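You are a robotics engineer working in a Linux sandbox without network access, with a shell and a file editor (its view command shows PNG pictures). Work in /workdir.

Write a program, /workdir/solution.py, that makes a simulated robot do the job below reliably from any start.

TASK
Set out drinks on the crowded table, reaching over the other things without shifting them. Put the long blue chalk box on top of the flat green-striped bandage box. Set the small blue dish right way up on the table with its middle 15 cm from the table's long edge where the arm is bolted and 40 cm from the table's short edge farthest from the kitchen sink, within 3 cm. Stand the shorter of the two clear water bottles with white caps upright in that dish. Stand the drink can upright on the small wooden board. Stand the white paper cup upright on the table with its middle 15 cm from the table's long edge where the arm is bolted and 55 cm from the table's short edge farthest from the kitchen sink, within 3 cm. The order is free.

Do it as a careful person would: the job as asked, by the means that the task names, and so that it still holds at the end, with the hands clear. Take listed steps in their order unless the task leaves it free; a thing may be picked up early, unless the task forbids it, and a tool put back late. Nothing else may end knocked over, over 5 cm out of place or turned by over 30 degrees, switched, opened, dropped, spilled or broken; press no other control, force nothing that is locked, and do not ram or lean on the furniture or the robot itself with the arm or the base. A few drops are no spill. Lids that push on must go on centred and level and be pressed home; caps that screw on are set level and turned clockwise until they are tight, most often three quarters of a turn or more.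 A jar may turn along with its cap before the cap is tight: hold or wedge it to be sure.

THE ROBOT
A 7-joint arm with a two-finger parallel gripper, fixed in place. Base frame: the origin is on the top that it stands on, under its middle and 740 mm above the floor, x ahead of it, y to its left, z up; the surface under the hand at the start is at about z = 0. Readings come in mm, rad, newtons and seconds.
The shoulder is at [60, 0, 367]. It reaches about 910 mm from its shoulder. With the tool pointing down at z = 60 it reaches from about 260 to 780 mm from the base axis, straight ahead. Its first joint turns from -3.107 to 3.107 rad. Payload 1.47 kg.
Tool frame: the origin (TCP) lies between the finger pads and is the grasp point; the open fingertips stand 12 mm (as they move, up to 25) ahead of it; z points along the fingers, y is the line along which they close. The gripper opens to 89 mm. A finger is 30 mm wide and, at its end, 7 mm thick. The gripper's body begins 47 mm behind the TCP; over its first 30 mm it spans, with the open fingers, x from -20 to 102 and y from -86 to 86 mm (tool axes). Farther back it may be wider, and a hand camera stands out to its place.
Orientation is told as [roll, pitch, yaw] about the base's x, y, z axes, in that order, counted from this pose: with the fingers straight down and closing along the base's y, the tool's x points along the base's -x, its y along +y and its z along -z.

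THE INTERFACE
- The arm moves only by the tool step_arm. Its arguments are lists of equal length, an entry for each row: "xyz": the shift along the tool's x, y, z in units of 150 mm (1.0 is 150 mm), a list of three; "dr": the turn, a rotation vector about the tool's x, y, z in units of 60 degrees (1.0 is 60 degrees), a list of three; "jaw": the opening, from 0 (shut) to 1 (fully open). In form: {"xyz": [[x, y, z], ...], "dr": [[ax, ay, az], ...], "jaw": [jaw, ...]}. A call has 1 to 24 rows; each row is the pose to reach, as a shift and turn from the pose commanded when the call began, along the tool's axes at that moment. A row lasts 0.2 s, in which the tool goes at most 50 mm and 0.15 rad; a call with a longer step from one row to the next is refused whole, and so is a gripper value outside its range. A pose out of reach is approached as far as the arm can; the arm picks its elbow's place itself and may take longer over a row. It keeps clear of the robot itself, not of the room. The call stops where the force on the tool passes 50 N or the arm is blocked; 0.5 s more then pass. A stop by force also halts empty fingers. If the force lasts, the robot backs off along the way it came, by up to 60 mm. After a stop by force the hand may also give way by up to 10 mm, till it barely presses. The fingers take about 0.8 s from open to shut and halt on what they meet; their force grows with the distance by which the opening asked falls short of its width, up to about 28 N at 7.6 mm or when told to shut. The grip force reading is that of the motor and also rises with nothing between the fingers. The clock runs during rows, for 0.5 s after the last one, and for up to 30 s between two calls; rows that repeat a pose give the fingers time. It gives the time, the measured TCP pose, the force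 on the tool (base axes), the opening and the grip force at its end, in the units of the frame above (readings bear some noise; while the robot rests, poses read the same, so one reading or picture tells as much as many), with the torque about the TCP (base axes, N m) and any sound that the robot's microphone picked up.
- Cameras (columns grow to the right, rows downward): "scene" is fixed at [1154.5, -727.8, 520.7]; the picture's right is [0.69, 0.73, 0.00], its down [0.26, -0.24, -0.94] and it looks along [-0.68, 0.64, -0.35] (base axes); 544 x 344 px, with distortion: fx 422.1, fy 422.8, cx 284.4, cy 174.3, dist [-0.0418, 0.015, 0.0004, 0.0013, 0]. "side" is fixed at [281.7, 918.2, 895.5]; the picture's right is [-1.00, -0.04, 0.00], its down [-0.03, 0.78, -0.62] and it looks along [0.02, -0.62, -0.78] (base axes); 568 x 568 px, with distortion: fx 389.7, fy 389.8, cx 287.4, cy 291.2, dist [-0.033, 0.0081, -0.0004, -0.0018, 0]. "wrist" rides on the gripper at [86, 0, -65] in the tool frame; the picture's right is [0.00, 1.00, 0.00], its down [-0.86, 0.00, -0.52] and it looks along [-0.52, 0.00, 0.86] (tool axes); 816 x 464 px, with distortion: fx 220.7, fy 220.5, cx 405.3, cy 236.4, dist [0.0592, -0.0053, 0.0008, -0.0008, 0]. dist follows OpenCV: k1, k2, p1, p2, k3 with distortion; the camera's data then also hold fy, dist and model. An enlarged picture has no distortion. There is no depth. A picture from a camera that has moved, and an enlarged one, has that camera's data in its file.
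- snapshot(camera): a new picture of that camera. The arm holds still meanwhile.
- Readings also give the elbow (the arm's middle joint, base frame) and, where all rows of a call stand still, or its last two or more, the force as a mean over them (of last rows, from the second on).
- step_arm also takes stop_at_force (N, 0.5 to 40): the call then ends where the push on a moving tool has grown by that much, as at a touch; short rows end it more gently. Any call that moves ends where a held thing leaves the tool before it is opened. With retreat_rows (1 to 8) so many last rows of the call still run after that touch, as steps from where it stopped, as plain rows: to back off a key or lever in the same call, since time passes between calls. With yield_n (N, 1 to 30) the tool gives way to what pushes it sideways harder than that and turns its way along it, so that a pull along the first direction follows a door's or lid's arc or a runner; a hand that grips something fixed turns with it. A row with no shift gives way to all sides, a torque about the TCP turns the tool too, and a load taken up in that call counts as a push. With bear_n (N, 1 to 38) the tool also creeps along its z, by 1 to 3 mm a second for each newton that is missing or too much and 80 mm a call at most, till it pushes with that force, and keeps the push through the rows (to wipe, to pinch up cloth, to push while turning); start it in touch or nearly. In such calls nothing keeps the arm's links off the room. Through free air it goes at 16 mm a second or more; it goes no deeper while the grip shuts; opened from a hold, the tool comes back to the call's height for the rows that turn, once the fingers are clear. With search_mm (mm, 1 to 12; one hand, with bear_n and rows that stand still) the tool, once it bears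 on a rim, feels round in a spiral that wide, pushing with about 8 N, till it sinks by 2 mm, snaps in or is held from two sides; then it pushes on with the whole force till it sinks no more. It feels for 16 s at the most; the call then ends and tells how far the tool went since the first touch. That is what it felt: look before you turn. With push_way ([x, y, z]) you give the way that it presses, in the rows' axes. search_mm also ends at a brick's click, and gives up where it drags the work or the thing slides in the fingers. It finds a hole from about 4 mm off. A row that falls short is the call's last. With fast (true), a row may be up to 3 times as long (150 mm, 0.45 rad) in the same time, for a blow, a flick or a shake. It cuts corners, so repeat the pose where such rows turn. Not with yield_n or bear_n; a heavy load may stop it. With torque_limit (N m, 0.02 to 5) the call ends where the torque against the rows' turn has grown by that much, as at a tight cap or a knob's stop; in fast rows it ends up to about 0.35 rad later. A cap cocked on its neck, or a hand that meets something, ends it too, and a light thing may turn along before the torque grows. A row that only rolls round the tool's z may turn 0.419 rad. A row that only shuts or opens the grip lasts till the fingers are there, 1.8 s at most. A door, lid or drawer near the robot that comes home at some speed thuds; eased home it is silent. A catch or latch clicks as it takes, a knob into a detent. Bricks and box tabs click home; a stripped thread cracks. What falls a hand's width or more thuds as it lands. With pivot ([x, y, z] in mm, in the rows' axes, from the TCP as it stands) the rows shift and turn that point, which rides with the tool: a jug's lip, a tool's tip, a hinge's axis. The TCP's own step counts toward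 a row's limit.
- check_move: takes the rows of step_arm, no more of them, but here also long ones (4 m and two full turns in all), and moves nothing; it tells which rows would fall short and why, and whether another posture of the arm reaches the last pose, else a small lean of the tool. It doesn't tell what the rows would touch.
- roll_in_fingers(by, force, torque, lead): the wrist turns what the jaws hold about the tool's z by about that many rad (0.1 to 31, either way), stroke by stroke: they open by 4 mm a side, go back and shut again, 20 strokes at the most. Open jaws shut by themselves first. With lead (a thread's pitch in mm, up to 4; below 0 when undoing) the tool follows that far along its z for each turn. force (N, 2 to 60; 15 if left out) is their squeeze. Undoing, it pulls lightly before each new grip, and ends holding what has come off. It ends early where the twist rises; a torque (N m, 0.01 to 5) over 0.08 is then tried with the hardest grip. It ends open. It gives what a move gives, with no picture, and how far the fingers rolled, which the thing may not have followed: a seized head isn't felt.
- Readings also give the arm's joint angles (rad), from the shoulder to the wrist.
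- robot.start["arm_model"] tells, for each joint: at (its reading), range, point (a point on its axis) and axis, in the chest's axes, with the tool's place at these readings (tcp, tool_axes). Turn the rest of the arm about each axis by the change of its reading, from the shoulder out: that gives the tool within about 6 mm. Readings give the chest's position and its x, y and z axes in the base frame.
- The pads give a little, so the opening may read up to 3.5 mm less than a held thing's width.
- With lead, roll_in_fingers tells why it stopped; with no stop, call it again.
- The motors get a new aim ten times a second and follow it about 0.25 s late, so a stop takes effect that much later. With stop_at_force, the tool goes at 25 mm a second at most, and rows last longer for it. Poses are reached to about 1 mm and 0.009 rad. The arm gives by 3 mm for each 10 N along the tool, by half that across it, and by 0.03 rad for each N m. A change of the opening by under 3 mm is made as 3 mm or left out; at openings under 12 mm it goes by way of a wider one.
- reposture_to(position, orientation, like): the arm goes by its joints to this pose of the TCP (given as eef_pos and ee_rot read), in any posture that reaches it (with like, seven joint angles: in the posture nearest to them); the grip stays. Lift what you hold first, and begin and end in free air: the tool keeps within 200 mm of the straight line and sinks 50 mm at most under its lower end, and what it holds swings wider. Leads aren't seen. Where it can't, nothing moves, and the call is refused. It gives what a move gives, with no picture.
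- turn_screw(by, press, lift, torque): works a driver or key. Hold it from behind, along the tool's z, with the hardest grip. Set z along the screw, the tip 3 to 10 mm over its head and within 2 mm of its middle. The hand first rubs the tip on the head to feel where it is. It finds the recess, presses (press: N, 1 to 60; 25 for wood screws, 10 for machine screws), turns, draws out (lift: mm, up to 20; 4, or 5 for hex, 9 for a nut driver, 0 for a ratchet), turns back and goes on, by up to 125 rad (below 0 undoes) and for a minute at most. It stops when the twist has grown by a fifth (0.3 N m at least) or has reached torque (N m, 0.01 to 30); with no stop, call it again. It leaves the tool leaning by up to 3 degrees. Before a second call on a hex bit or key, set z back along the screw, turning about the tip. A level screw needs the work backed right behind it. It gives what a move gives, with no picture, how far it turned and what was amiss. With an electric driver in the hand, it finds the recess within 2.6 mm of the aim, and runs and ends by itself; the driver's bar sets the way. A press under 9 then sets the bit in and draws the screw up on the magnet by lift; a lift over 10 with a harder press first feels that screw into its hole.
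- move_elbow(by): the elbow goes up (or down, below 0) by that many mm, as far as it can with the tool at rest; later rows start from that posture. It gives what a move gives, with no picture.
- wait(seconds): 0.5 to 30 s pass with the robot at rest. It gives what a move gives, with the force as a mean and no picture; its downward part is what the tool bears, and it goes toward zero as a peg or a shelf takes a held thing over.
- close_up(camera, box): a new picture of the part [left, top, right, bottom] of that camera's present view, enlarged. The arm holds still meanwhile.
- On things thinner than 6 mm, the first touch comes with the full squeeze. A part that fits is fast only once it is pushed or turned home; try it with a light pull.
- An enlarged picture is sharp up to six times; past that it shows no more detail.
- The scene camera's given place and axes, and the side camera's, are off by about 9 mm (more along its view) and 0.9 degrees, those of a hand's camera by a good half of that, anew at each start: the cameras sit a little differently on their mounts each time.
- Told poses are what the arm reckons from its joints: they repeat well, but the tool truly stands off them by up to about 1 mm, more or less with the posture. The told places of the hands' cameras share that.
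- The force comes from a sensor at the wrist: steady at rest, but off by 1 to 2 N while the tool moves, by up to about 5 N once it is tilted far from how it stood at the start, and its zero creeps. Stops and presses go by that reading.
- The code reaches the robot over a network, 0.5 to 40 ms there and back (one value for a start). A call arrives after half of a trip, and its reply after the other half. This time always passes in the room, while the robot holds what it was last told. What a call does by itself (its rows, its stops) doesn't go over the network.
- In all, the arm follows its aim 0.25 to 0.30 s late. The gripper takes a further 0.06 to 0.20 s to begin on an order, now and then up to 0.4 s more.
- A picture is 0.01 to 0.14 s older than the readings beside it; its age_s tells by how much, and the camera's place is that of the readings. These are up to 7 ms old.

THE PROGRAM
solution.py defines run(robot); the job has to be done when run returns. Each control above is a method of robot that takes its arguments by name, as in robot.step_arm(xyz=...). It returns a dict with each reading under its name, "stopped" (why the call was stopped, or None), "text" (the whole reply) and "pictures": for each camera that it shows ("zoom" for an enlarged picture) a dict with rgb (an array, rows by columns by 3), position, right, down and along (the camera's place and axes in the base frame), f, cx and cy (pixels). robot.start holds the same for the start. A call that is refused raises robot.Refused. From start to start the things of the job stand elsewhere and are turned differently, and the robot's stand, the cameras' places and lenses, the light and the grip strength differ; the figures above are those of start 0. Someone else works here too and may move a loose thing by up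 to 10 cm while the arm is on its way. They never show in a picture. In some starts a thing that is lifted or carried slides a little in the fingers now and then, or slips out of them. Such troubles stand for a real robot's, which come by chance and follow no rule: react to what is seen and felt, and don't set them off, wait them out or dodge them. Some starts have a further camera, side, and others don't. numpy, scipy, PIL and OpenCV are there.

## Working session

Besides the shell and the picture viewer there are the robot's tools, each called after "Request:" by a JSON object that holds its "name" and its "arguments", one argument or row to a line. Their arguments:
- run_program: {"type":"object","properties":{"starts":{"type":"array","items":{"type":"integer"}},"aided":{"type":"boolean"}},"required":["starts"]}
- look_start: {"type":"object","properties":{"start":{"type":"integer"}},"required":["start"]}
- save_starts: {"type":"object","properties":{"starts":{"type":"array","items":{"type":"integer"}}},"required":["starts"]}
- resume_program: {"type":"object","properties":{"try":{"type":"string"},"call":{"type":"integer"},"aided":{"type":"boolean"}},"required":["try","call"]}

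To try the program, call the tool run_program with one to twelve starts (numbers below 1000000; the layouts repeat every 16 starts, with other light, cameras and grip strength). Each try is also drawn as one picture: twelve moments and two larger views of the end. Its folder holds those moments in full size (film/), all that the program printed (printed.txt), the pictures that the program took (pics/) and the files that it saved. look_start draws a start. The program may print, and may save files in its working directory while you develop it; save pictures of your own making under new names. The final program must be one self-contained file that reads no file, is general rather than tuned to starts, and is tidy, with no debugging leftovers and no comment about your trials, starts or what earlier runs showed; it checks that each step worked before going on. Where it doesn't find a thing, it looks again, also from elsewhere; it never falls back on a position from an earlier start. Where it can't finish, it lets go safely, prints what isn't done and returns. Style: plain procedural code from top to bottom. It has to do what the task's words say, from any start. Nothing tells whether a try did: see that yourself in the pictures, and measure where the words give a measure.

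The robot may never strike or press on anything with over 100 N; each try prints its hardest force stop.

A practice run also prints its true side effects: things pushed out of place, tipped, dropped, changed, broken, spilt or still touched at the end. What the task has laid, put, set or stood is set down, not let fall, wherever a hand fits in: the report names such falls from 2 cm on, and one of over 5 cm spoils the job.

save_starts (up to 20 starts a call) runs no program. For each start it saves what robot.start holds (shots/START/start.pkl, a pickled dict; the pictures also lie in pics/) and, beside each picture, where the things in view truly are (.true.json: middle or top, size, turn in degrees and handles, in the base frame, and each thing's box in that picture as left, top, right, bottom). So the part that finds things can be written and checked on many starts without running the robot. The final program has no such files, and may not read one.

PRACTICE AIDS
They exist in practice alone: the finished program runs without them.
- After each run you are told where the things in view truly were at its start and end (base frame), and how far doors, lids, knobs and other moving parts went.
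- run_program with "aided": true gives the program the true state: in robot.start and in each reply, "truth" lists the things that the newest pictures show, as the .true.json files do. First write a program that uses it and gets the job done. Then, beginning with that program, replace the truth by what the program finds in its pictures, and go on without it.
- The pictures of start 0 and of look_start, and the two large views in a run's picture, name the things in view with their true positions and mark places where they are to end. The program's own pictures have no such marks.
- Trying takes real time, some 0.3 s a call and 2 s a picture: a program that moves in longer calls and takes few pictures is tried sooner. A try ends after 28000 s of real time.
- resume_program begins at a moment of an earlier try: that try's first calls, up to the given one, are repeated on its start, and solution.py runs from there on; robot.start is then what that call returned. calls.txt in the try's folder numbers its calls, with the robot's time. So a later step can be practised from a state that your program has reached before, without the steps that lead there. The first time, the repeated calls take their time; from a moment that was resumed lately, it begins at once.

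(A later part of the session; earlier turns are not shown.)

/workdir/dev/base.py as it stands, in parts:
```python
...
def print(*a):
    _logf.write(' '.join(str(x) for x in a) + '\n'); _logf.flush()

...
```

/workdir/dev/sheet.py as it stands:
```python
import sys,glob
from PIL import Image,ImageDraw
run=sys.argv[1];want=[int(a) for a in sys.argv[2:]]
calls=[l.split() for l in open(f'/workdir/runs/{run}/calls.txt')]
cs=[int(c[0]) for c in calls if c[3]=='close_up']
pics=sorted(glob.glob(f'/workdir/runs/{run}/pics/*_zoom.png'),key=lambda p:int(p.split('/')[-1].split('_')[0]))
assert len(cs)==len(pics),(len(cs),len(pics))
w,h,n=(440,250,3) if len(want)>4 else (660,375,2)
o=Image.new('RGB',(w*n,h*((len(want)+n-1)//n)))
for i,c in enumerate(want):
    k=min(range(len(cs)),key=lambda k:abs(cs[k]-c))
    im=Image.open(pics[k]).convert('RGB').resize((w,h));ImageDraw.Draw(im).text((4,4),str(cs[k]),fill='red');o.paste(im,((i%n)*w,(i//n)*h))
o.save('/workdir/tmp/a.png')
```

Request:
{"name": "run_program", "arguments": {
  "starts": [7040,7042,7043,7045,7047,7049,7050,7051,7053,7055]
}}

```text
start 7040: the program ran to its end; ended at 425 s after 355 calls; force stops 0; side effects: none; picture: runs/039_start7040/film.png
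truly, at the start (base frame, mm): blue chalk box middle [491.0, 172.0, 43.0], turned 43.0 degrees; bandage box middle [660.0, 355.0, 31.0], turned 33.0 degrees; blue dish middle [549.0, 240.0, 24.0], turned 45.0 degrees; bare table strip top [120.0, 120.0, 0.0], turned 45.0 degrees; small water bottle middle [769.0, 328.0, 63.0], turned -5.0 degrees; drink can middle [322.0, 25.0, 53.0], turned 104.0 degrees; small wooden board middle [509.0, 195.0, 6.0], turned 45.0 degrees; paper cup middle [756.0, -129.0, 80.0], turned 18.0 degrees; low grey mug middle [503.0, 6.0, 32.0], turned 70.0 degrees; green cup middle [596.0, 56.0, 29.0], turned 100.0 degrees; red wooden block middle [609.0, 281.0, 21.0], turned 45.0 degrees; large glasses case lid middle [682.0, 162.0, 45.0], turned to -0.0 degrees (shut 0.0, open 108.0); white mug middle [549.0, -95.0, 42.0], turned -128.0 degrees; toothbrush middle [649.0, -57.0, 69.0], turned 72.0 degrees; large glasses case middle [682.0, 162.0, 14.0], turned -17.0 degrees; green cup middle [441.0, -157.0, 29.0], turned -139.0 degrees
truly, at the end (base frame, mm): blue chalk box middle [660.0, 354.0, 59.0], turned 33.0 degrees; bandage box middle [660.0, 355.0, 31.0], turned 33.0 degrees; blue dish middle [307.0, 267.0, 13.0], turned -114.0 degrees; bare table strip top [120.0, 120.0, 0.0], turned 45.0 degrees; small water bottle middle [313.0, 270.0, 67.0], turned 28.0 degrees; drink can middle [509.0, 195.0, 64.0], turned 122.0 degrees; small wooden board middle [509.0, 195.0, 6.0], turned 45.0 degrees; paper cup middle [202.0, 161.0, 35.0], turned -133.0 degrees; small water bottle cap middle [313.0, 270.0, 128.0], turned 28.0 degrees; red wooden block middle [609.0, 281.0, 21.0], turned 45.0 degrees; large glasses case lid middle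 [682.0, 162.0, 45.0], turned to -0.0 degrees (shut 0.0, open 108.0); white memo pad middle [666.0, 346.0, 10.0], turned 37.0 degrees; large glasses case middle [682.0, 162.0, 14.0], turned -17.0 degrees; green cup middle [596.0, 56.0, 29.0], turned 100.0 degrees; water bottle cap middle [850.0, 231.0, 186.0], turned 10.0 degrees; green cup middle [779.0, 233.0, 29.0], turned -72.0 degrees
truly, parts that move: large glasses case lid turns from 0 (shut) to 108 (open) degrees: -0 at the start, -0 to -0 on the way, -0 at the end; flashlight switch slides from 0 (shut) to 7 (open) mm: -0 at the start, -0 to -0 on the way, -0 at the end; red tin lid turns from 0 (shut) to 108 (open) degrees: -0 at the start, -0 to -0 on the way, -0 at the end; thick catalog cover turns from 0 (shut) to 175 (open) degrees: -0 at the start, -0 to -0 on the way, -0 at the end; phone lid turns from 0 (shut) to 155 (open) degrees: -0 at the start, -0 to -0 on the way, -0 at the end
The chalk box is in its place.
The blue dish is in its place.
The drink can is in its place.
The paper cup is in its place.
The short water bottle is in its place.

start 7042: the program ran to its end; ended at 481 s after 398 calls; force stops 0; side effects: none; picture: runs/039_start7042/film.png
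truly, at the start (base frame, mm): blue chalk box middle [526.0, 207.0, 43.0], turned 43.0 degrees; bandage box middle [696.0, 390.0, 31.0], turned 33.0 degrees; blue dish middle [584.0, 276.0, 24.0], turned 45.0 degrees; bare table strip top [156.0, 156.0, 0.0], turned 45.0 degrees; small water bottle middle [805.0, 363.0, 63.0], turned -5.0 degrees; drink can middle [376.0, 197.0, 53.0], turned 137.0 degrees; small wooden board middle [545.0, 230.0, 6.0], turned 45.0 degrees; paper cup middle [791.0, -94.0, 80.0], turned 18.0 degrees; low grey mug middle [538.0, 41.0, 32.0], turned 70.0 degrees; green cup middle [477.0, -122.0, 29.0], turned -139.0 degrees; marker cap middle [419.0, -182.0, 72.0], turned -24.0 degrees; white mug middle [584.0, -60.0, 42.0], turned -128.0 degrees; vitamin bottle cap middle [617.0, -120.0, 71.0], turned 150.0 degrees; white charger middle [552.0, -149.0, 20.0], turned 16.0 degrees; vitamin bottle middle [617.0, -120.0, 37.0], turned 150.0 degrees; toothbrush middle [685.0, -22.0, 69.0], turned 72.0 degrees
truly, at the end (base frame, mm): blue chalk box middle [694.0, 390.0, 59.0], turned 33.0 degrees; bandage box middle [696.0, 390.0, 31.0], turned 33.0 degrees; blue dish middle [338.0, 303.0, 13.0], turned -92.0 degrees; bare table strip top [156.0, 156.0, 0.0], turned 45.0 degrees; small water bottle middle [339.0, 306.0, 67.0], turned 20.0 degrees; drink can middle [543.0, 231.0, 64.0], turned 128.0 degrees; small wooden board middle [545.0, 230.0, 6.0], turned 45.0 degrees; paper cup middle [233.0, 199.0, 35.0], turned -76.0 degrees; red wooden block middle [644.0, 316.0, 21.0], turned 45.0 degrees; small water bottle cap middle [339.0, 306.0, 128.0], turned 20.0 degrees; large glasses case lid middle [718.0, 197.0, 45.0], turned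 to -0.0 degrees (shut 0.0, open 108.0); white memo pad middle [702.0, 382.0, 10.0], turned 37.0 degrees; large glasses case middle [718.0, 197.0, 14.0], turned -17.0 degrees; green cup middle [632.0, 91.0, 29.0], turned 100.0 degrees; water bottle cap middle [885.0, 266.0, 186.0], turned 10.0 degrees; green cup middle [815.0, 268.0, 29.0], turned -72.0 degrees
truly, parts that move: flashlight switch slides from 0 (shut) to 7 (open) mm: -0 at the start, -0 to -0 on the way, -0 at the end; red tin lid turns from 0 (shut) to 108 (open) degrees: -0 at the start, -0 to -0 on the way, -0 at the end; thick catalog cover turns from 0 (shut) to 175 (open) degrees: -0 at the start, -0 to -0 on the way, -0 at the end; large glasses case lid turns from 0 (shut) to 108 (open) degrees: -0 at the start, -0 to -0 on the way, -0 at the end; phone lid turns from 0 (shut) to 155 (open) degrees: -0 at the start, -0 to -0 on the way, -0 at the end
The chalk box is in its place.
The blue dish is in its place.
The drink can is in its place.
The paper cup is in its place.
The short water bottle is in its place.

start 7043: the program ran to its end; ended at 443 s after 379 calls; force stops 0; side effects: none; picture: runs/039_start7043/film.png
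truly, at the start (base frame, mm): blue chalk box middle [491.0, 172.0, 43.0], turned 43.0 degrees; bandage box middle [661.0, 355.0, 31.0], turned 33.0 degrees; blue dish middle [549.0, 240.0, 24.0], turned 45.0 degrees; bare table strip top [120.0, 120.0, 0.0], turned 45.0 degrees; small water bottle middle [769.0, 328.0, 63.0], turned -5.0 degrees; drink can middle [338.0, 126.0, 53.0], turned -17.0 degrees; small wooden board middle [509.0, 195.0, 6.0], turned 45.0 degrees; paper cup middle [756.0, -130.0, 80.0], turned 18.0 degrees; marker cap middle [384.0, -217.0, 72.0], turned -24.0 degrees; vitamin bottle cap middle [582.0, -155.0, 71.0], turned 150.0 degrees; green cup middle [441.0, -157.0, 29.0], turned -139.0 degrees; flashlight switch middle [503.0, -256.0, 60.0], slid to -0.0 (shut 0.0, open 7.0); flashlight middle [514.0, -259.0, 47.0], turned 146.0 degrees; white mug middle [549.0, -95.0, 42.0], turned -128.0 degrees; white charger middle [517.0, -185.0, 20.0], turned 16.0 degrees; green marker middle [372.0, -253.0, 47.0], turned -24.0 degrees
truly, at the end (base frame, mm): blue chalk box middle [658.0, 354.0, 59.0], turned 33.0 degrees; bandage box middle [661.0, 355.0, 31.0], turned 33.0 degrees; blue dish middle [304.0, 269.0, 13.0], turned -112.0 degrees; bare table strip top [120.0, 120.0, 0.0], turned 45.0 degrees; small water bottle middle [303.0, 269.0, 67.0], turned 33.0 degrees; drink can middle [509.0, 195.0, 64.0], turned -18.0 degrees; small wooden board middle [509.0, 195.0, 6.0], turned 45.0 degrees; paper cup middle [202.0, 168.0, 35.0], turned -66.0 degrees; red wooden block middle [609.0, 281.0, 21.0], turned 45.0 degrees; small water bottle cap middle [303.0, 269.0, 128.0], turned 33.0 degrees; large glasses case lid middle [682.0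, 162.0, 45.0], turned to -0.0 degrees (shut 0.0, open 108.0); white memo pad middle [666.0, 346.0, 10.0], turned 37.0 degrees; large glasses case middle [682.0, 162.0, 14.0], turned -17.0 degrees; green cup middle [596.0, 55.0, 29.0], turned 100.0 degrees; water bottle cap middle [850.0, 230.0, 186.0], turned 10.0 degrees; green cup middle [779.0, 232.0, 29.0], turned -72.0 degrees
truly, parts that move: flashlight switch slides from 0 (shut) to 7 (open) mm: -0 at the start, -0 to -0 on the way, -0 at the end; red tin lid turns from 0 (shut) to 108 (open) degrees: -0 at the start, -0 to -0 on the way, -0 at the end; thick catalog cover turns from 0 (shut) to 175 (open) degrees: -0 at the start, -0 to -0 on the way, -0 at the end; large glasses case lid turns from 0 (shut) to 108 (open) degrees: -0 at the start, -0 to -0 on the way, -0 at the end; phone lid turns from 0 (shut) to 155 (open) degrees: -0 at the start, -0 to -0 on the way, -0 at the end
The chalk box is in its place.
The blue dish is in its place.
The drink can is in its place.
The paper cup is in its place.
The short water bottle is in its place.

start 7045: the program ran to its end; ended at 437 s after 369 calls; force stops 0; side effects: none; picture: runs/039_start7045/film.png
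truly, at the start (base frame, mm): blue chalk box middle [526.0, 207.0, 43.0], turned 43.0 degrees; bandage box middle [696.0, 390.0, 31.0], turned 33.0 degrees; blue dish middle [584.0, 276.0, 24.0], turned 45.0 degrees; bare table strip top [156.0, 156.0, 0.0], turned 45.0 degrees; small water bottle middle [805.0, 363.0, 63.0], turned -5.0 degrees; drink can middle [338.0, 61.0, 53.0], turned -171.0 degrees; small wooden board middle [545.0, 230.0, 6.0], turned 45.0 degrees; paper cup middle [791.0, -94.0, 80.0], turned 18.0 degrees; low grey mug middle [538.0, 41.0, 32.0], turned 70.0 degrees; white mug middle [584.0, -60.0, 42.0], turned -128.0 degrees; green cup middle [477.0, -122.0, 29.0], turned -139.0 degrees; vitamin bottle cap middle [617.0, -120.0, 71.0], turned 150.0 degrees; marker cap middle [419.0, -182.0, 72.0], turned -24.0 degrees; green cup middle [632.0, 91.0, 29.0], turned 100.0 degrees; toothbrush middle [685.0, -22.0, 69.0], turned 72.0 degrees; red tin lid middle [675.0, -40.0, 52.0], turned to -0.0 degrees (shut 0.0, open 108.0)
truly, at the end (base frame, mm): blue chalk box middle [693.0, 392.0, 59.0], turned 33.0 degrees; bandage box middle [696.0, 390.0, 31.0], turned 33.0 degrees; blue dish middle [341.0, 305.0, 13.0], turned 66.0 degrees; bare table strip top [156.0, 156.0, 0.0], turned 45.0 degrees; small water bottle middle [340.0, 305.0, 67.0], turned 17.0 degrees; drink can middle [544.0, 231.0, 64.0], turned -159.0 degrees; small wooden board middle [545.0, 230.0, 6.0], turned 45.0 degrees; paper cup middle [233.0, 199.0, 35.0], turned -76.0 degrees; red wooden block middle [644.0, 316.0, 21.0], turned 45.0 degrees; small water bottle cap middle [340.0, 305.0, 128.0], turned 17.0 degrees; large glasses case lid middle [718.0, 197.0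, 45.0], turned to -0.0 degrees (shut 0.0, open 108.0); white memo pad middle [702.0, 382.0, 10.0], turned 37.0 degrees; large glasses case middle [718.0, 197.0, 14.0], turned -17.0 degrees; green cup middle [632.0, 91.0, 29.0], turned 100.0 degrees; water bottle cap middle [885.0, 266.0, 186.0], turned 10.0 degrees; green cup middle [815.0, 268.0, 29.0], turned -72.0 degrees
truly, parts that move: red tin lid turns from 0 (shut) to 108 (open) degrees: -0 at the start, -0 to -0 on the way, -0 at the end; flashlight switch slides from 0 (shut) to 7 (open) mm: -0 at the start, -0 to -0 on the way, -0 at the end; thick catalog cover turns from 0 (shut) to 175 (open) degrees: -0 at the start, -0 to -0 on the way, -0 at the end; large glasses case lid turns from 0 (shut) to 108 (open) degrees: -0 at the start, -0 to -0 on the way, -0 at the end; phone lid turns from 0 (shut) to 155 (open) degrees: -0 at the start, -0 to -0 on the way, -0 at the end
The chalk box is in its place.
The blue dish is in its place.
The drink can is in its place.
The paper cup is in its place.
The short water bottle is in its place.

start 7047: the program ran to its end; ended at 461 s after 398 calls; force stops 0; side effects: none; picture: runs/039_start7047/film.png
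truly, at the start (base frame, mm): blue chalk box middle [519.0, -226.0, 43.0], turned -2.0 degrees; bandage box middle [768.0, -216.0, 31.0], turned -12.0 degrees; blue dish middle [608.0, -218.0, 24.0], turned 0.0 degrees; bare table strip top [220.0, 0.0, 0.0], turned 0.0 degrees; small water bottle middle [826.0, -312.0, 63.0], turned -50.0 degrees; drink can middle [273.0, -130.0, 53.0], turned -9.0 degrees; small wooden board middle [548.0, -222.0, 6.0], turned 0.0 degrees; paper cup middle [493.0, -626.0, 80.0], turned -27.0 degrees; marker cap middle [168.0, -425.0, 72.0], turned -69.0 degrees; green cup middle [251.0, -423.0, 29.0], turned 176.0 degrees; low grey mug middle [410.0, -351.0, 32.0], turned 25.0 degrees; vitamin bottle cap middle [352.0, -521.0, 71.0], turned 105.0 degrees; green marker middle [134.0, -442.0, 47.0], turned -69.0 degrees; white mug middle [371.0, -455.0, 42.0], turned -173.0 degrees; onion middle [94.0, -414.0, 48.0], turned 32.0 degrees; cherry drink bottle cap middle [-21.0, -354.0, 145.0], turned 15.0 degrees
truly, at the end (base frame, mm): blue chalk box middle [766.0, -215.0, 59.0], turned -13.0 degrees; bandage box middle [768.0, -216.0, 31.0], turned -12.0 degrees; blue dish middle [454.0, -26.0, 13.0], turned 17.0 degrees; bare table strip top [220.0, 0.0, 0.0], turned 0.0 degrees; small water bottle middle [455.0, -27.0, 67.0], turned -32.0 degrees; drink can middle [548.0, -223.0, 64.0], turned -2.0 degrees; small wooden board middle [548.0, -222.0, 6.0], turned 0.0 degrees; paper cup middle [304.0, -25.0, 35.0], turned -130.0 degrees; small water bottle cap middle [455.0, -27.0, 128.0], turned -32.0 degrees; red wooden block middle [679.0, -232.0, 21.0], turned 0.0 degrees; large glasses case lid middle [647.0, -368.0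, 45.0], turned to -0.0 degrees (shut 0.0, open 108.0); white memo pad middle [766.0, -226.0, 10.0], turned -8.0 degrees; large glasses case middle [647.0, -368.0, 14.0], turned -62.0 degrees; green cup middle [511.0, -382.0, 29.0], turned 55.0 degrees; water bottle cap middle [814.0, -438.0, 186.0], turned -35.0 degrees; green cup middle [766.0, -387.0, 29.0], turned -117.0 degrees
truly, parts that move: flashlight switch slides from 0 (shut) to 7 (open) mm: -0 at the start, -0 to -0 on the way, -0 at the end; red tin lid turns from 0 (shut) to 108 (open) degrees: -0 at the start, -0 to -0 on the way, -0 at the end; thick catalog cover turns from 0 (shut) to 175 (open) degrees: -0 at the start, -0 to -0 on the way, -0 at the end; large glasses case lid turns from 0 (shut) to 108 (open) degrees: -0 at the start, -0 to -0 on the way, -0 at the end; phone lid turns from 0 (shut) to 155 (open) degrees: -0 at the start, -0 to -0 on the way, -0 at the end
The chalk box is in its place.
The blue dish is in its place.
The drink can is in its place.
The paper cup is in its place.
The short water bottle is in its place.

start 7049: the program ran to its end; ended at 435 s after 368 calls; force stops 0; side effects: none; picture: runs/039_start7049/film.png
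truly, at the start (base frame, mm): blue chalk box middle [226.0, 469.0, 43.0], turned 88.0 degrees; bandage box middle [216.0, 718.0, 31.0], turned 78.0 degrees; blue dish middle [218.0, 558.0, 24.0], turned 90.0 degrees; bare table strip top [0.0, 170.0, 0.0], turned 90.0 degrees; small water bottle middle [312.0, 776.0, 63.0], turned 40.0 degrees; drink can middle [242.0, 181.0, 53.0], turned 23.0 degrees; small wooden board middle [222.0, 498.0, 6.0], turned 90.0 degrees; paper cup middle [626.0, 443.0, 80.0], turned 63.0 degrees; marker cap middle [425.0, 118.0, 72.0], turned 21.0 degrees; cherry drink bottle cap middle [354.0, -71.0, 145.0], turned 105.0 degrees; green marker middle [442.0, 84.0, 47.0], turned 21.0 degrees; onion middle [414.0, 45.0, 48.0], turned 122.0 degrees; brown bowl middle [428.0, 56.0, 38.0], turned 90.0 degrees; berry drink bottle cap middle [280.0, -91.0, 123.0], turned 70.0 degrees; green cup middle [423.0, 201.0, 29.0], turned -94.0 degrees; grey bowl middle [428.0, 56.0, 27.0], turned 90.0 degrees
truly, at the end (base frame, mm): blue chalk box middle [215.0, 717.0, 59.0], turned 78.0 degrees; bandage box middle [216.0, 718.0, 31.0], turned 78.0 degrees; blue dish middle [26.0, 407.0, 13.0], turned 112.0 degrees; bare table strip top [0.0, 170.0, 0.0], turned 90.0 degrees; small water bottle middle [26.0, 407.0, 67.0], turned 63.0 degrees; drink can middle [222.0, 498.0, 64.0], turned 45.0 degrees; small wooden board middle [222.0, 498.0, 6.0], turned 90.0 degrees; paper cup middle [25.0, 269.0, 35.0], turned -29.0 degrees; red wooden block middle [232.0, 629.0, 21.0], turned 90.0 degrees; small water bottle cap middle [26.0, 407.0, 128.0], turned 63.0 degrees; large glasses case lid middle [368.0, 597.0, 45.0], turned to -0.0 degrees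 (shut 0.0, open 108.0); white memo pad middle [226.0, 716.0, 10.0], turned 82.0 degrees; large glasses case middle [368.0, 597.0, 14.0], turned 28.0 degrees; green cup middle [382.0, 461.0, 29.0], turned 145.0 degrees; water bottle cap middle [438.0, 764.0, 186.0], turned 55.0 degrees; green cup middle [386.0, 716.0, 29.0], turned -27.0 degrees
truly, parts that move: small glasses case lid turns from 0 (shut) to 108 (open) degrees: -0 at the start, -0 to -0 on the way, -0 at the end; flashlight switch slides from 0 (shut) to 7 (open) mm: -0 at the start, -0 to -0 on the way, -0 at the end; red tin lid turns from 0 (shut) to 108 (open) degrees: -0 at the start, -0 to -0 on the way, -0 at the end; thick catalog cover turns from 0 (shut) to 175 (open) degrees: -0 at the start, -0 to -0 on the way, -0 at the end; large glasses case lid turns from 0 (shut) to 108 (open) degrees: -0 at the start, -0 to -0 on the way, -0 at the end; phone lid turns from 0 (shut) to 155 (open) degrees: -0 at the start, -0 to -0 on the way, -0 at the end
The chalk box is in its place.
The blue dish is in its place.
The drink can is in its place.
The paper cup is in its place.
The short water bottle is in its place.

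start 7050: the program ran to its end; ended at 465 s after 385 calls; force stops 0; side effects: none; picture: runs/039_start7050/film.png
truly, at the start (base frame, mm): blue chalk box middle [469.0, -226.0, 43.0], turned -2.0 degrees; bandage box middle [718.0, -216.0, 31.0], turned -12.0 degrees; blue dish middle [558.0, -218.0, 24.0], turned 0.0 degrees; bare table strip top [170.0, 0.0, 0.0], turned 0.0 degrees; small water bottle middle [776.0, -312.0, 63.0], turned -50.0 degrees; drink can middle [159.0, -160.0, 53.0], turned 68.0 degrees; small wooden board middle [498.0, -222.0, 6.0], turned 0.0 degrees; paper cup middle [443.0, -626.0, 80.0], turned -27.0 degrees; low grey mug middle [360.0, -351.0, 32.0], turned 25.0 degrees; green cup middle [461.0, -382.0, 29.0], turned 55.0 degrees; white mug middle [321.0, -455.0, 42.0], turned -173.0 degrees; green cup middle [201.0, -423.0, 29.0], turned 176.0 degrees; toothbrush middle [419.0, -500.0, 69.0], turned 27.0 degrees; marker cap middle [118.0, -425.0, 72.0], turned -69.0 degrees; vitamin bottle cap middle [302.0, -521.0, 71.0], turned 105.0 degrees; red tin lid middle [399.0, -505.0, 52.0], turned to -0.0 degrees (shut 0.0, open 108.0)
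truly, at the end (base frame, mm): blue chalk box middle [716.0, -214.0, 59.0], turned -12.0 degrees; bandage box middle [718.0, -216.0, 31.0], turned -12.0 degrees; blue dish middle [404.0, -25.0, 13.0], turned -160.0 degrees; bare table strip top [170.0, 0.0, 0.0], turned 0.0 degrees; small water bottle middle [405.0, -23.0, 67.0], turned -30.0 degrees; drink can middle [499.0, -222.0, 64.0], turned 99.0 degrees; small wooden board middle [498.0, -222.0, 6.0], turned 0.0 degrees; paper cup middle [253.0, -27.0, 35.0], turned -108.0 degrees; small water bottle cap middle [405.0, -23.0, 128.0], turned -30.0 degrees; red wooden block middle [629.0, -232.0, 21.0], turned 0.0 degrees; large glasses case lid middle [597.0, -368.0, 45.0], turned to -0.0 degrees (shut 0.0, open 108.0); white memo pad middle [716.0, -226.0, 10.0], turned -8.0 degrees; large glasses case middle [597.0, -368.0, 14.0], turned -62.0 degrees; green cup middle [461.0, -382.0, 29.0], turned 55.0 degrees; water bottle cap middle [764.0, -438.0, 186.0], turned -35.0 degrees; green cup middle [716.0, -387.0, 29.0], turned -117.0 degrees
truly, parts that move: red tin lid turns from 0 (shut) to 108 (open) degrees: -0 at the start, -0 to -0 on the way, -0 at the end; flashlight switch slides from 0 (shut) to 7 (open) mm: -0 at the start, -0 to -0 on the way, -0 at the end; thick catalog cover turns from 0 (shut) to 175 (open) degrees: -0 at the start, -0 to -0 on the way, -0 at the end; large glasses case lid turns from 0 (shut) to 108 (open) degrees: -0 at the start, -0 to -0 on the way, -0 at the end; phone lid turns from 0 (shut) to 155 (open) degrees: -0 at the start, -0 to -0 on the way, -0 at the end
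The chalk box is in its place.
The blue dish is in its place.
The drink can is in its place.
The paper cup is in its place.
The short water bottle is in its place.

start 7051: the program ran to its end; ended at 433 s after 369 calls; force stops 0; side effects: none; picture: runs/039_start7051/film.png
truly, at the start (base frame, mm): blue chalk box middle [526.0, 207.0, 43.0], turned 43.0 degrees; bandage box middle [696.0, 390.0, 31.0], turned 33.0 degrees; blue dish middle [584.0, 276.0, 24.0], turned 45.0 degrees; bare table strip top [156.0, 156.0, 0.0], turned 45.0 degrees; small water bottle middle [805.0, 363.0, 63.0], turned -5.0 degrees; drink can middle [313.0, 57.0, 53.0], turned 39.0 degrees; small wooden board middle [544.0, 231.0, 6.0], turned 45.0 degrees; paper cup middle [791.0, -94.0, 80.0], turned 18.0 degrees
truly, at the end (base frame, mm): blue chalk box middle [694.0, 390.0, 59.0], turned 33.0 degrees; bandage box middle [696.0, 390.0, 31.0], turned 33.0 degrees; blue dish middle [340.0, 303.0, 13.0], turned 65.0 degrees; bare table strip top [156.0, 156.0, 0.0], turned 45.0 degrees; small water bottle middle [340.0, 304.0, 67.0], turned 17.0 degrees; drink can middle [541.0, 229.0, 64.0], turned 52.0 degrees; small wooden board middle [544.0, 231.0, 6.0], turned 45.0 degrees; paper cup middle [235.0, 198.0, 35.0], turned -77.0 degrees; red wooden block middle [644.0, 316.0, 21.0], turned 45.0 degrees; small water bottle cap middle [340.0, 304.0, 128.0], turned 17.0 degrees; large glasses case lid middle [718.0, 197.0, 45.0], turned to -0.0 degrees (shut 0.0, open 108.0); white memo pad middle [701.0, 382.0, 10.0], turned 37.0 degrees; large glasses case middle [718.0, 197.0, 14.0], turned -17.0 degrees; green cup middle [632.0, 91.0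, 29.0], turned 100.0 degrees; water bottle cap middle [885.0, 266.0, 186.0], turned 10.0 degrees; green cup middle [815.0, 268.0, 29.0], turned -72.0 degrees
truly, parts that move: flashlight switch slides from 0 (shut) to 7 (open) mm: -0 at the start, -0 to -0 on the way, -0 at the end; red tin lid turns from 0 (shut) to 108 (open) degrees: -0 at the start, -0 to -0 on the way, -0 at the end; thick catalog cover turns from 0 (shut) to 175 (open) degrees: -0 at the start, -0 to -0 on the way, -0 at the end; large glasses case lid turns from 0 (shut) to 108 (open) degrees: -0 at the start, -0 to -0 on the way, -0 at the end; phone lid turns from 0 (shut) to 155 (open) degrees: -0 at the start, -0 to -0 on the way, -0 at the end
The chalk box is in its place.
The blue dish is in its place.
The drink can is in its place.
The paper cup is in its place.
The short water bottle is in its place.

start 7053: the program ran to its end; ended at 439 s after 373 calls; force stops 0; side effects: none; picture: runs/039_start7053/film.png
truly, at the start (base frame, mm): blue chalk box middle [526.0, 207.0, 43.0], turned 43.0 degrees; bandage box middle [696.0, 390.0, 31.0], turned 33.0 degrees; blue dish middle [584.0, 276.0, 24.0], turned 45.0 degrees; small water bottle middle [805.0, 363.0, 63.0], turned -5.0 degrees; drink can middle [292.0, -19.0, 53.0], turned -77.0 degrees; small wooden board middle [545.0, 230.0, 6.0], turned 45.0 degrees; paper cup middle [791.0, -94.0, 80.0], turned 18.0 degrees; vitamin bottle cap middle [617.0, -120.0, 71.0], turned 150.0 degrees; low grey mug middle [538.0, 41.0, 32.0], turned 70.0 degrees; white mug middle [584.0, -60.0, 42.0], turned -128.0 degrees; green cup middle [477.0, -122.0, 29.0], turned -139.0 degrees; marker cap middle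 [419.0, -182.0, 72.0], turned -24.0 degrees; toothbrush middle [685.0, -22.0, 69.0], turned 72.0 degrees; red tin lid middle [675.0, -40.0, 52.0], turned to -0.0 degrees (shut 0.0, open 108.0); vitamin bottle middle [617.0, -120.0, 37.0], turned 150.0 degrees; white charger middle [552.0, -149.0, 20.0], turned 16.0 degrees
truly, at the end (base frame, mm): blue chalk box middle [693.0, 390.0, 59.0], turned 34.0 degrees; bandage box middle [696.0, 390.0, 31.0], turned 33.0 degrees; blue dish middle [341.0, 306.0, 13.0], turned 67.0 degrees; bare table strip top [156.0, 156.0, 0.0], turned 45.0 degrees; small water bottle middle [338.0, 302.0, 67.0], turned 18.0 degrees; drink can middle [545.0, 231.0, 64.0], turned -47.0 degrees; small wooden board middle [545.0, 230.0, 6.0], turned 45.0 degrees; paper cup middle [234.0, 199.0, 35.0], turned -134.0 degrees; red wooden block middle [644.0, 316.0, 21.0], turned 45.0 degrees; small water bottle cap middle [338.0, 302.0, 128.0], turned 18.0 degrees; large glasses case lid middle [718.0, 197.0, 45.0], turned to -0.0 degrees (shut 0.0, open 108.0); white memo pad middle [702.0, 382.0, 10.0], turned 37.0 degrees; large glasses case middle [718.0, 197.0, 14.0], turned -17.0 degrees; green cup middle [632.0, 91.0, 29.0], turned 100.0 degrees; water bottle cap middle [885.0, 266.0, 186.0], turned 10.0 degrees; green cup middle [815.0, 268.0, 29.0], turned -72.0 degrees
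truly, parts that move: red tin lid turns from 0 (shut) to 108 (open) degrees: -0 at the start, -0 to -0 on the way, -0 at the end; flashlight switch slides from 0 (shut) to 7 (open) mm: -0 at the start, -0 to -0 on the way, -0 at the end; thick catalog cover turns from 0 (shut) to 175 (open) degrees: -0 at the start, -0 to -0 on the way, -0 at the end; large glasses case lid turns from 0 (shut) to 108 (open) degrees: -0 at the start, -0 to -0 on the way, -0 at the end; phone lid turns from 0 (shut) to 155 (open) degrees: -0 at the start, -0 to -0 on the way, -0 at the end
The chalk box is in its place.
The blue dish is in its place.
The drink can is in its place.
The paper cup is in its place.
The short water bottle is in its place.

start 7055: the program ran to its end; ended at 447 s after 374 calls; force stops 0; side effects: none; picture: runs/039_start7055/film.png
truly, at the start (base frame, mm): blue chalk box middle [526.0, 207.0, 43.0], turned 43.0 degrees; bandage box middle [696.0, 390.0, 31.0], turned 33.0 degrees; blue dish middle [584.0, 276.0, 24.0], turned 45.0 degrees; bare table strip top [156.0, 156.0, 0.0], turned 45.0 degrees; small water bottle middle [805.0, 363.0, 63.0], turned -5.0 degrees; drink can middle [307.0, -13.0, 53.0], turned -54.0 degrees; small wooden board middle [545.0, 230.0, 6.0], turned 45.0 degrees; paper cup middle [791.0, -94.0, 80.0], turned 18.0 degrees; low grey mug middle [538.0, 41.0, 32.0], turned 70.0 degrees; white mug middle [584.0, -60.0, 42.0], turned -128.0 degrees; vitamin bottle cap middle [617.0, -120.0, 71.0], turned 150.0 degrees; green cup middle [477.0, -122.0, 29.0], turned -139.0 degrees; marker cap middle [419.0, -182.0, 72.0], turned -24.0 degrees; toothbrush middle [685.0, -22.0, 69.0], turned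 72.0 degrees; red tin lid middle [675.0, -40.0, 52.0], turned to -0.0 degrees (shut 0.0, open 108.0); green cup middle [632.0, 91.0, 29.0], turned 100.0 degrees
truly, at the end (base frame, mm): blue chalk box middle [695.0, 389.0, 59.0], turned 33.0 degrees; bandage box middle [696.0, 390.0, 31.0], turned 33.0 degrees; blue dish middle [340.0, 302.0, 13.0], turned 64.0 degrees; bare table strip top [156.0, 156.0, 0.0], turned 45.0 degrees; small water bottle middle [341.0, 302.0, 67.0], turned 16.0 degrees; drink can middle [544.0, 229.0, 64.0], turned -26.0 degrees; small wooden board middle [545.0, 230.0, 6.0], turned 45.0 degrees; paper cup middle [234.0, 197.0, 35.0], turned -76.0 degrees; red wooden block middle [644.0, 316.0, 21.0], turned 45.0 degrees; small water bottle cap middle [341.0, 302.0, 128.0], turned 16.0 degrees; large glasses case lid middle [718.0, 197.0, 45.0], turned to -0.0 degrees (shut 0.0, open 108.0); white memo pad middle [702.0, 382.0, 10.0], turned 37.0 degrees; large glasses case middle [718.0, 197.0, 14.0], turned -17.0 degrees; green cup middle [632.0, 91.0, 29.0], turned 100.0 degrees; water bottle cap middle [885.0, 266.0, 186.0], turned 10.0 degrees; green cup middle [815.0, 268.0, 29.0], turned -72.0 degrees
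truly, parts that move: red tin lid turns from 0 (shut) to 108 (open) degrees: -0 at the start, -0 to -0 on the way, -0 at the end; flashlight switch slides from 0 (shut) to 7 (open) mm: -0 at the start, -0 to -0 on the way, -0 at the end; thick catalog cover turns from 0 (shut) to 175 (open) degrees: -0 at the start, -0 to -0 on the way, -0 at the end; large glasses case lid turns from 0 (shut) to 108 (open) degrees: -0 at the start, -0 to -0 on the way, -0 at the end; phone lid turns from 0 (shut) to 155 (open) degrees: -0 at the start, -0 to -0 on the way, -0 at the end
The chalk box is in its place.
The blue dish is in its place.
The drink can is in its place.
The paper cup is in its place.
The short water bottle is in its place.
```

```bash
cd /workdir; cmp solution.py runs/039_start7040/solution.py && echo "file as tried"; for N in 7040 7042 7043 7045 7047 7049 7050 7051 7053 7055; do echo "== $N"; awk '{printf "%s", substr($4,1,1)}' runs/039_start$N/calls.txt | python3 -c "
import sys,re
s=sys.stdin.read()
for m in re.finditer(r'sswcs.*?(?<=s)ss(?=rwc|rrwc)',s): print(m.start()+1,m.end(),m.group())
"; done
```

```text
file as tried
== 7040
56 79 sswcswcssrrrrrrwcswswsss
99 124 sswcswcssrrrrrrrrswswswsss
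153 176 sswcswcssrrrrrrwcswswsss
197 224 sswcswcssrrrrrrrrrrrrswswsss
255 282 sswcswcssrrrrrrrrrrwcswswsss
== 7042
57 96 sswcswcssrrrrrrwcsrrwcsrrwcsrrwcswsswsss
116 129 sswcswcssrrsss
149 168 sswcswcssrrrrswswsss
198 219 sswcswcssrrrrwcswswsss
240 267 sswcswcssrrrrrrrrrrrrswswsss
298 325 sswcswcssrrrrrrrrrrwcswswsss
== 7043
56 79 sswcswcssrrrrrrwcswswsss
99 122 sswcswcssrrrrrrrrswswsss
151 172 sswcswcssrrrrwcswswsss
193 199 sswcsss
219 248 sswcswcssrrrrrrrrrrrrswswswsss
279 306 sswcswcssrrrrrrrrrrwcswswsss
== 7045
57 96 sswcswcssrrrrrrwcsrrwcsrrwcsrrwcswsswsss
116 137 sswcswcssrrrrrrswswsss
167 190 sswcswcssrrrrrrwcswswsss
211 238 sswcswcssrrrrrrrrrrrrswswsss
269 296 sswcswcssrrrrrrrrrrwcswswsss
== 7047
58 97 sswcswcssrrrrrrwcsrrwcsrrwcsrrwcswsswsss
117 140 sswcswcssrrrrrrswswswsss
170 193 sswcswcssrrrrrrwcswswsss
214 220 sswcsss
240 267 sswcswcssrrrrrrrrrrrrswswsss
298 325 sswcswcssrrrrrrrrrrwcswswsss
== 7049
57 96 sswcswcssrrrrrrwcsrrwcsrrwcsrrwcswsswsss
116 137 sswcswcssrrrrrrswswsss
166 189 sswcswcssrrrrrrwcswswsss
210 237 sswcswcssrrrrrrrrrrrrswswsss
268 295 sswcswcssrrrrrrrrrrwcswswsss
== 7050
57 80 sswcswcssrrrrrrwcswswsss
100 123 sswcswcssrrrrrrrrswswsss
154 179 sswcswcssrrrrrrrrwcswswsss
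200 206 sswcsss
226 253 sswcswcssrrrrrrrrrrrrswswsss
284 311 sswcswcssrrrrrrrrrrwcswswsss
== 7051
57 96 sswcswcssrrrrrrwcsrrwcsrrwcsrrwcswsswsss
116 137 sswcswcssrrrrrrswswsss
167 190 sswcswcssrrrrrrwcswswsss
211 238 sswcswcssrrrrrrrrrrrrswswsss
269 296 sswcswcssrrrrrrrrrrwcswswsss
== 7053
57 98 sswcswcssrrrrrrwcsrrwcsrrwcsrrwcswsswswsss
118 139 sswcswcssrrrrrrswswsss
169 194 sswcswcssrrrrrrrrwcswswsss
215 242 sswcswcssrrrrrrrrrrrrswswsss
273 300 sswcswcssrrrrrrrrrrwcswswsss
== 7055
57 98 sswcswcsssrsrrrrrwcsrrwcsrrwcsrrwcswsswsss
118 139 sswcswcssrrrrrrswswsss
169 194 sswcswcssrrrrrrrrwcswswsss
215 242 sswcswcssrrrrrrrrrrrrswswsss
273 300 sswcswcssrrrrrrrrrrwcswswsss
```

View /workdir/runs/039_start7049/film.png

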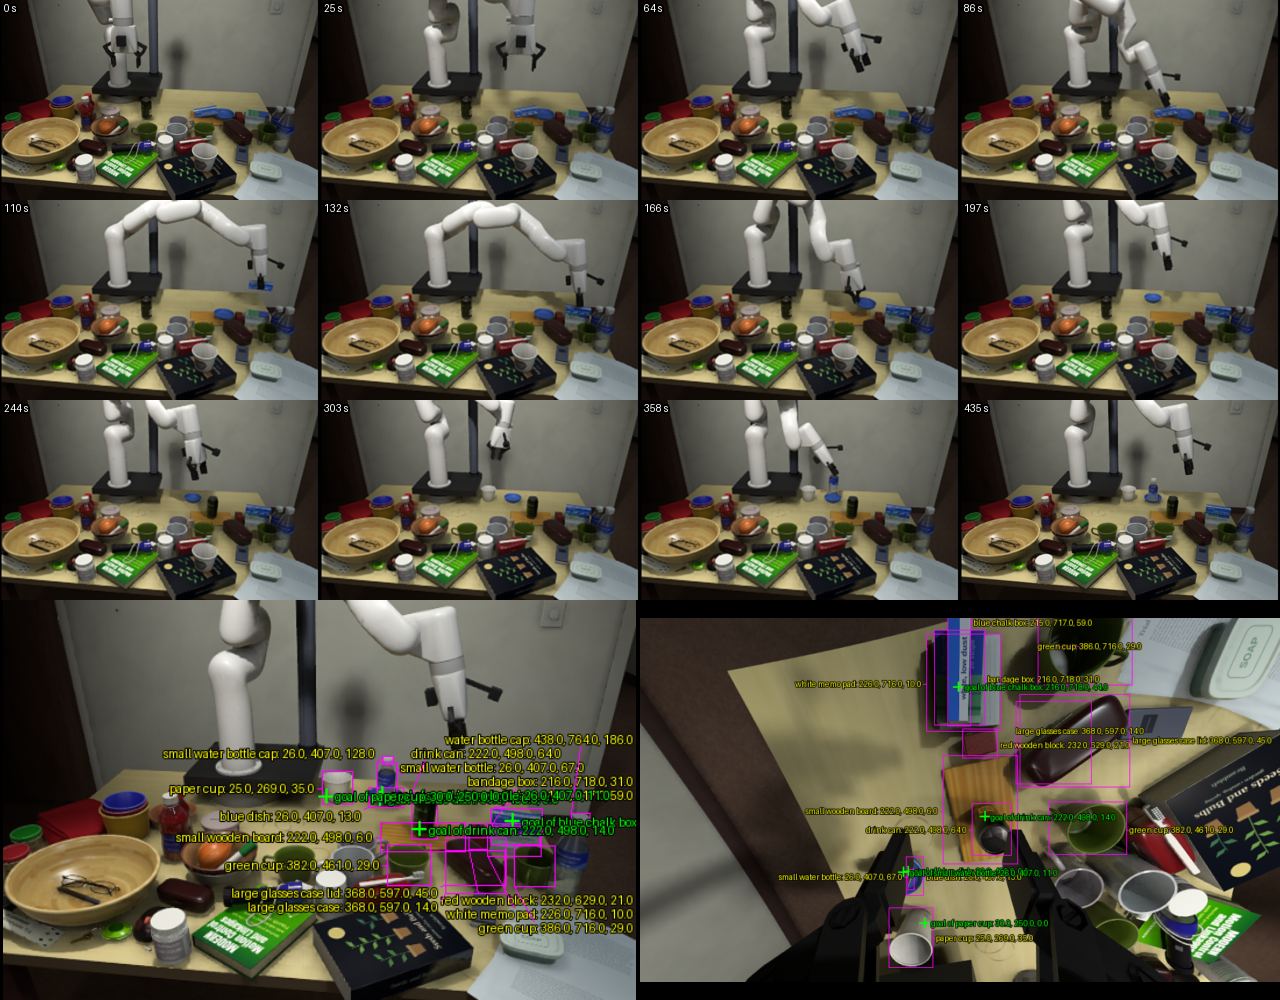

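```bash
cd /workdir; python3 dev/sheet.py 039_start7042 122 132 && cp tmp/a.png tmp/b0.png; python3 dev/sheet.py 039_start7043 185 202 && cp tmp/a.png tmp/b1.png; python3 dev/sheet.py 039_start7047 206 223 && cp tmp/a.png tmp/b2.png; python3 dev/sheet.py 039_start7050 192 209 && cp tmp/a.png tmp/b3.png; python3 -c "
from PIL import Image
ims=[Image.open(f'/workdir/tmp/b{k}.png').resize((880,250)) for k in range(4)]
o=Image.new('RGB',(880,1000))
for k,i in enumerate(ims): o.paste(i,(0,250*k))
o.save('/workdir/tmp/b.png')"; cmp solution.py cand5.py && echo clean
```

```text
clean
```

View /workdir/tmp/b.png

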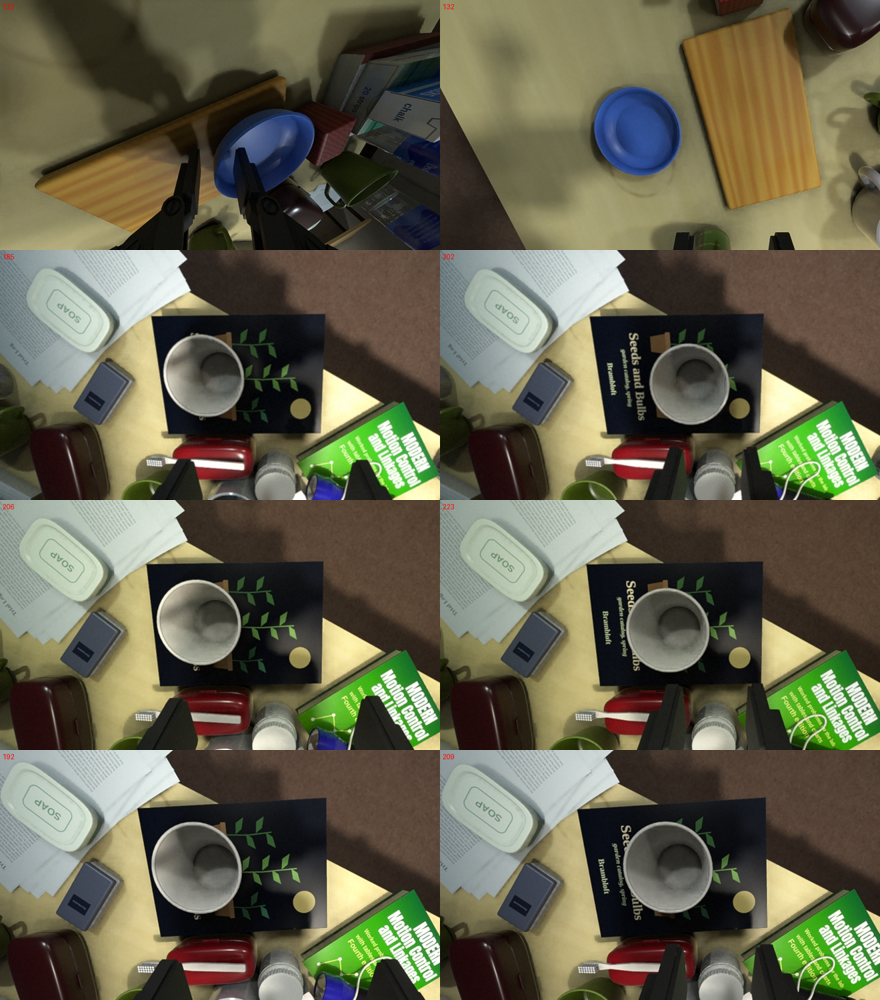

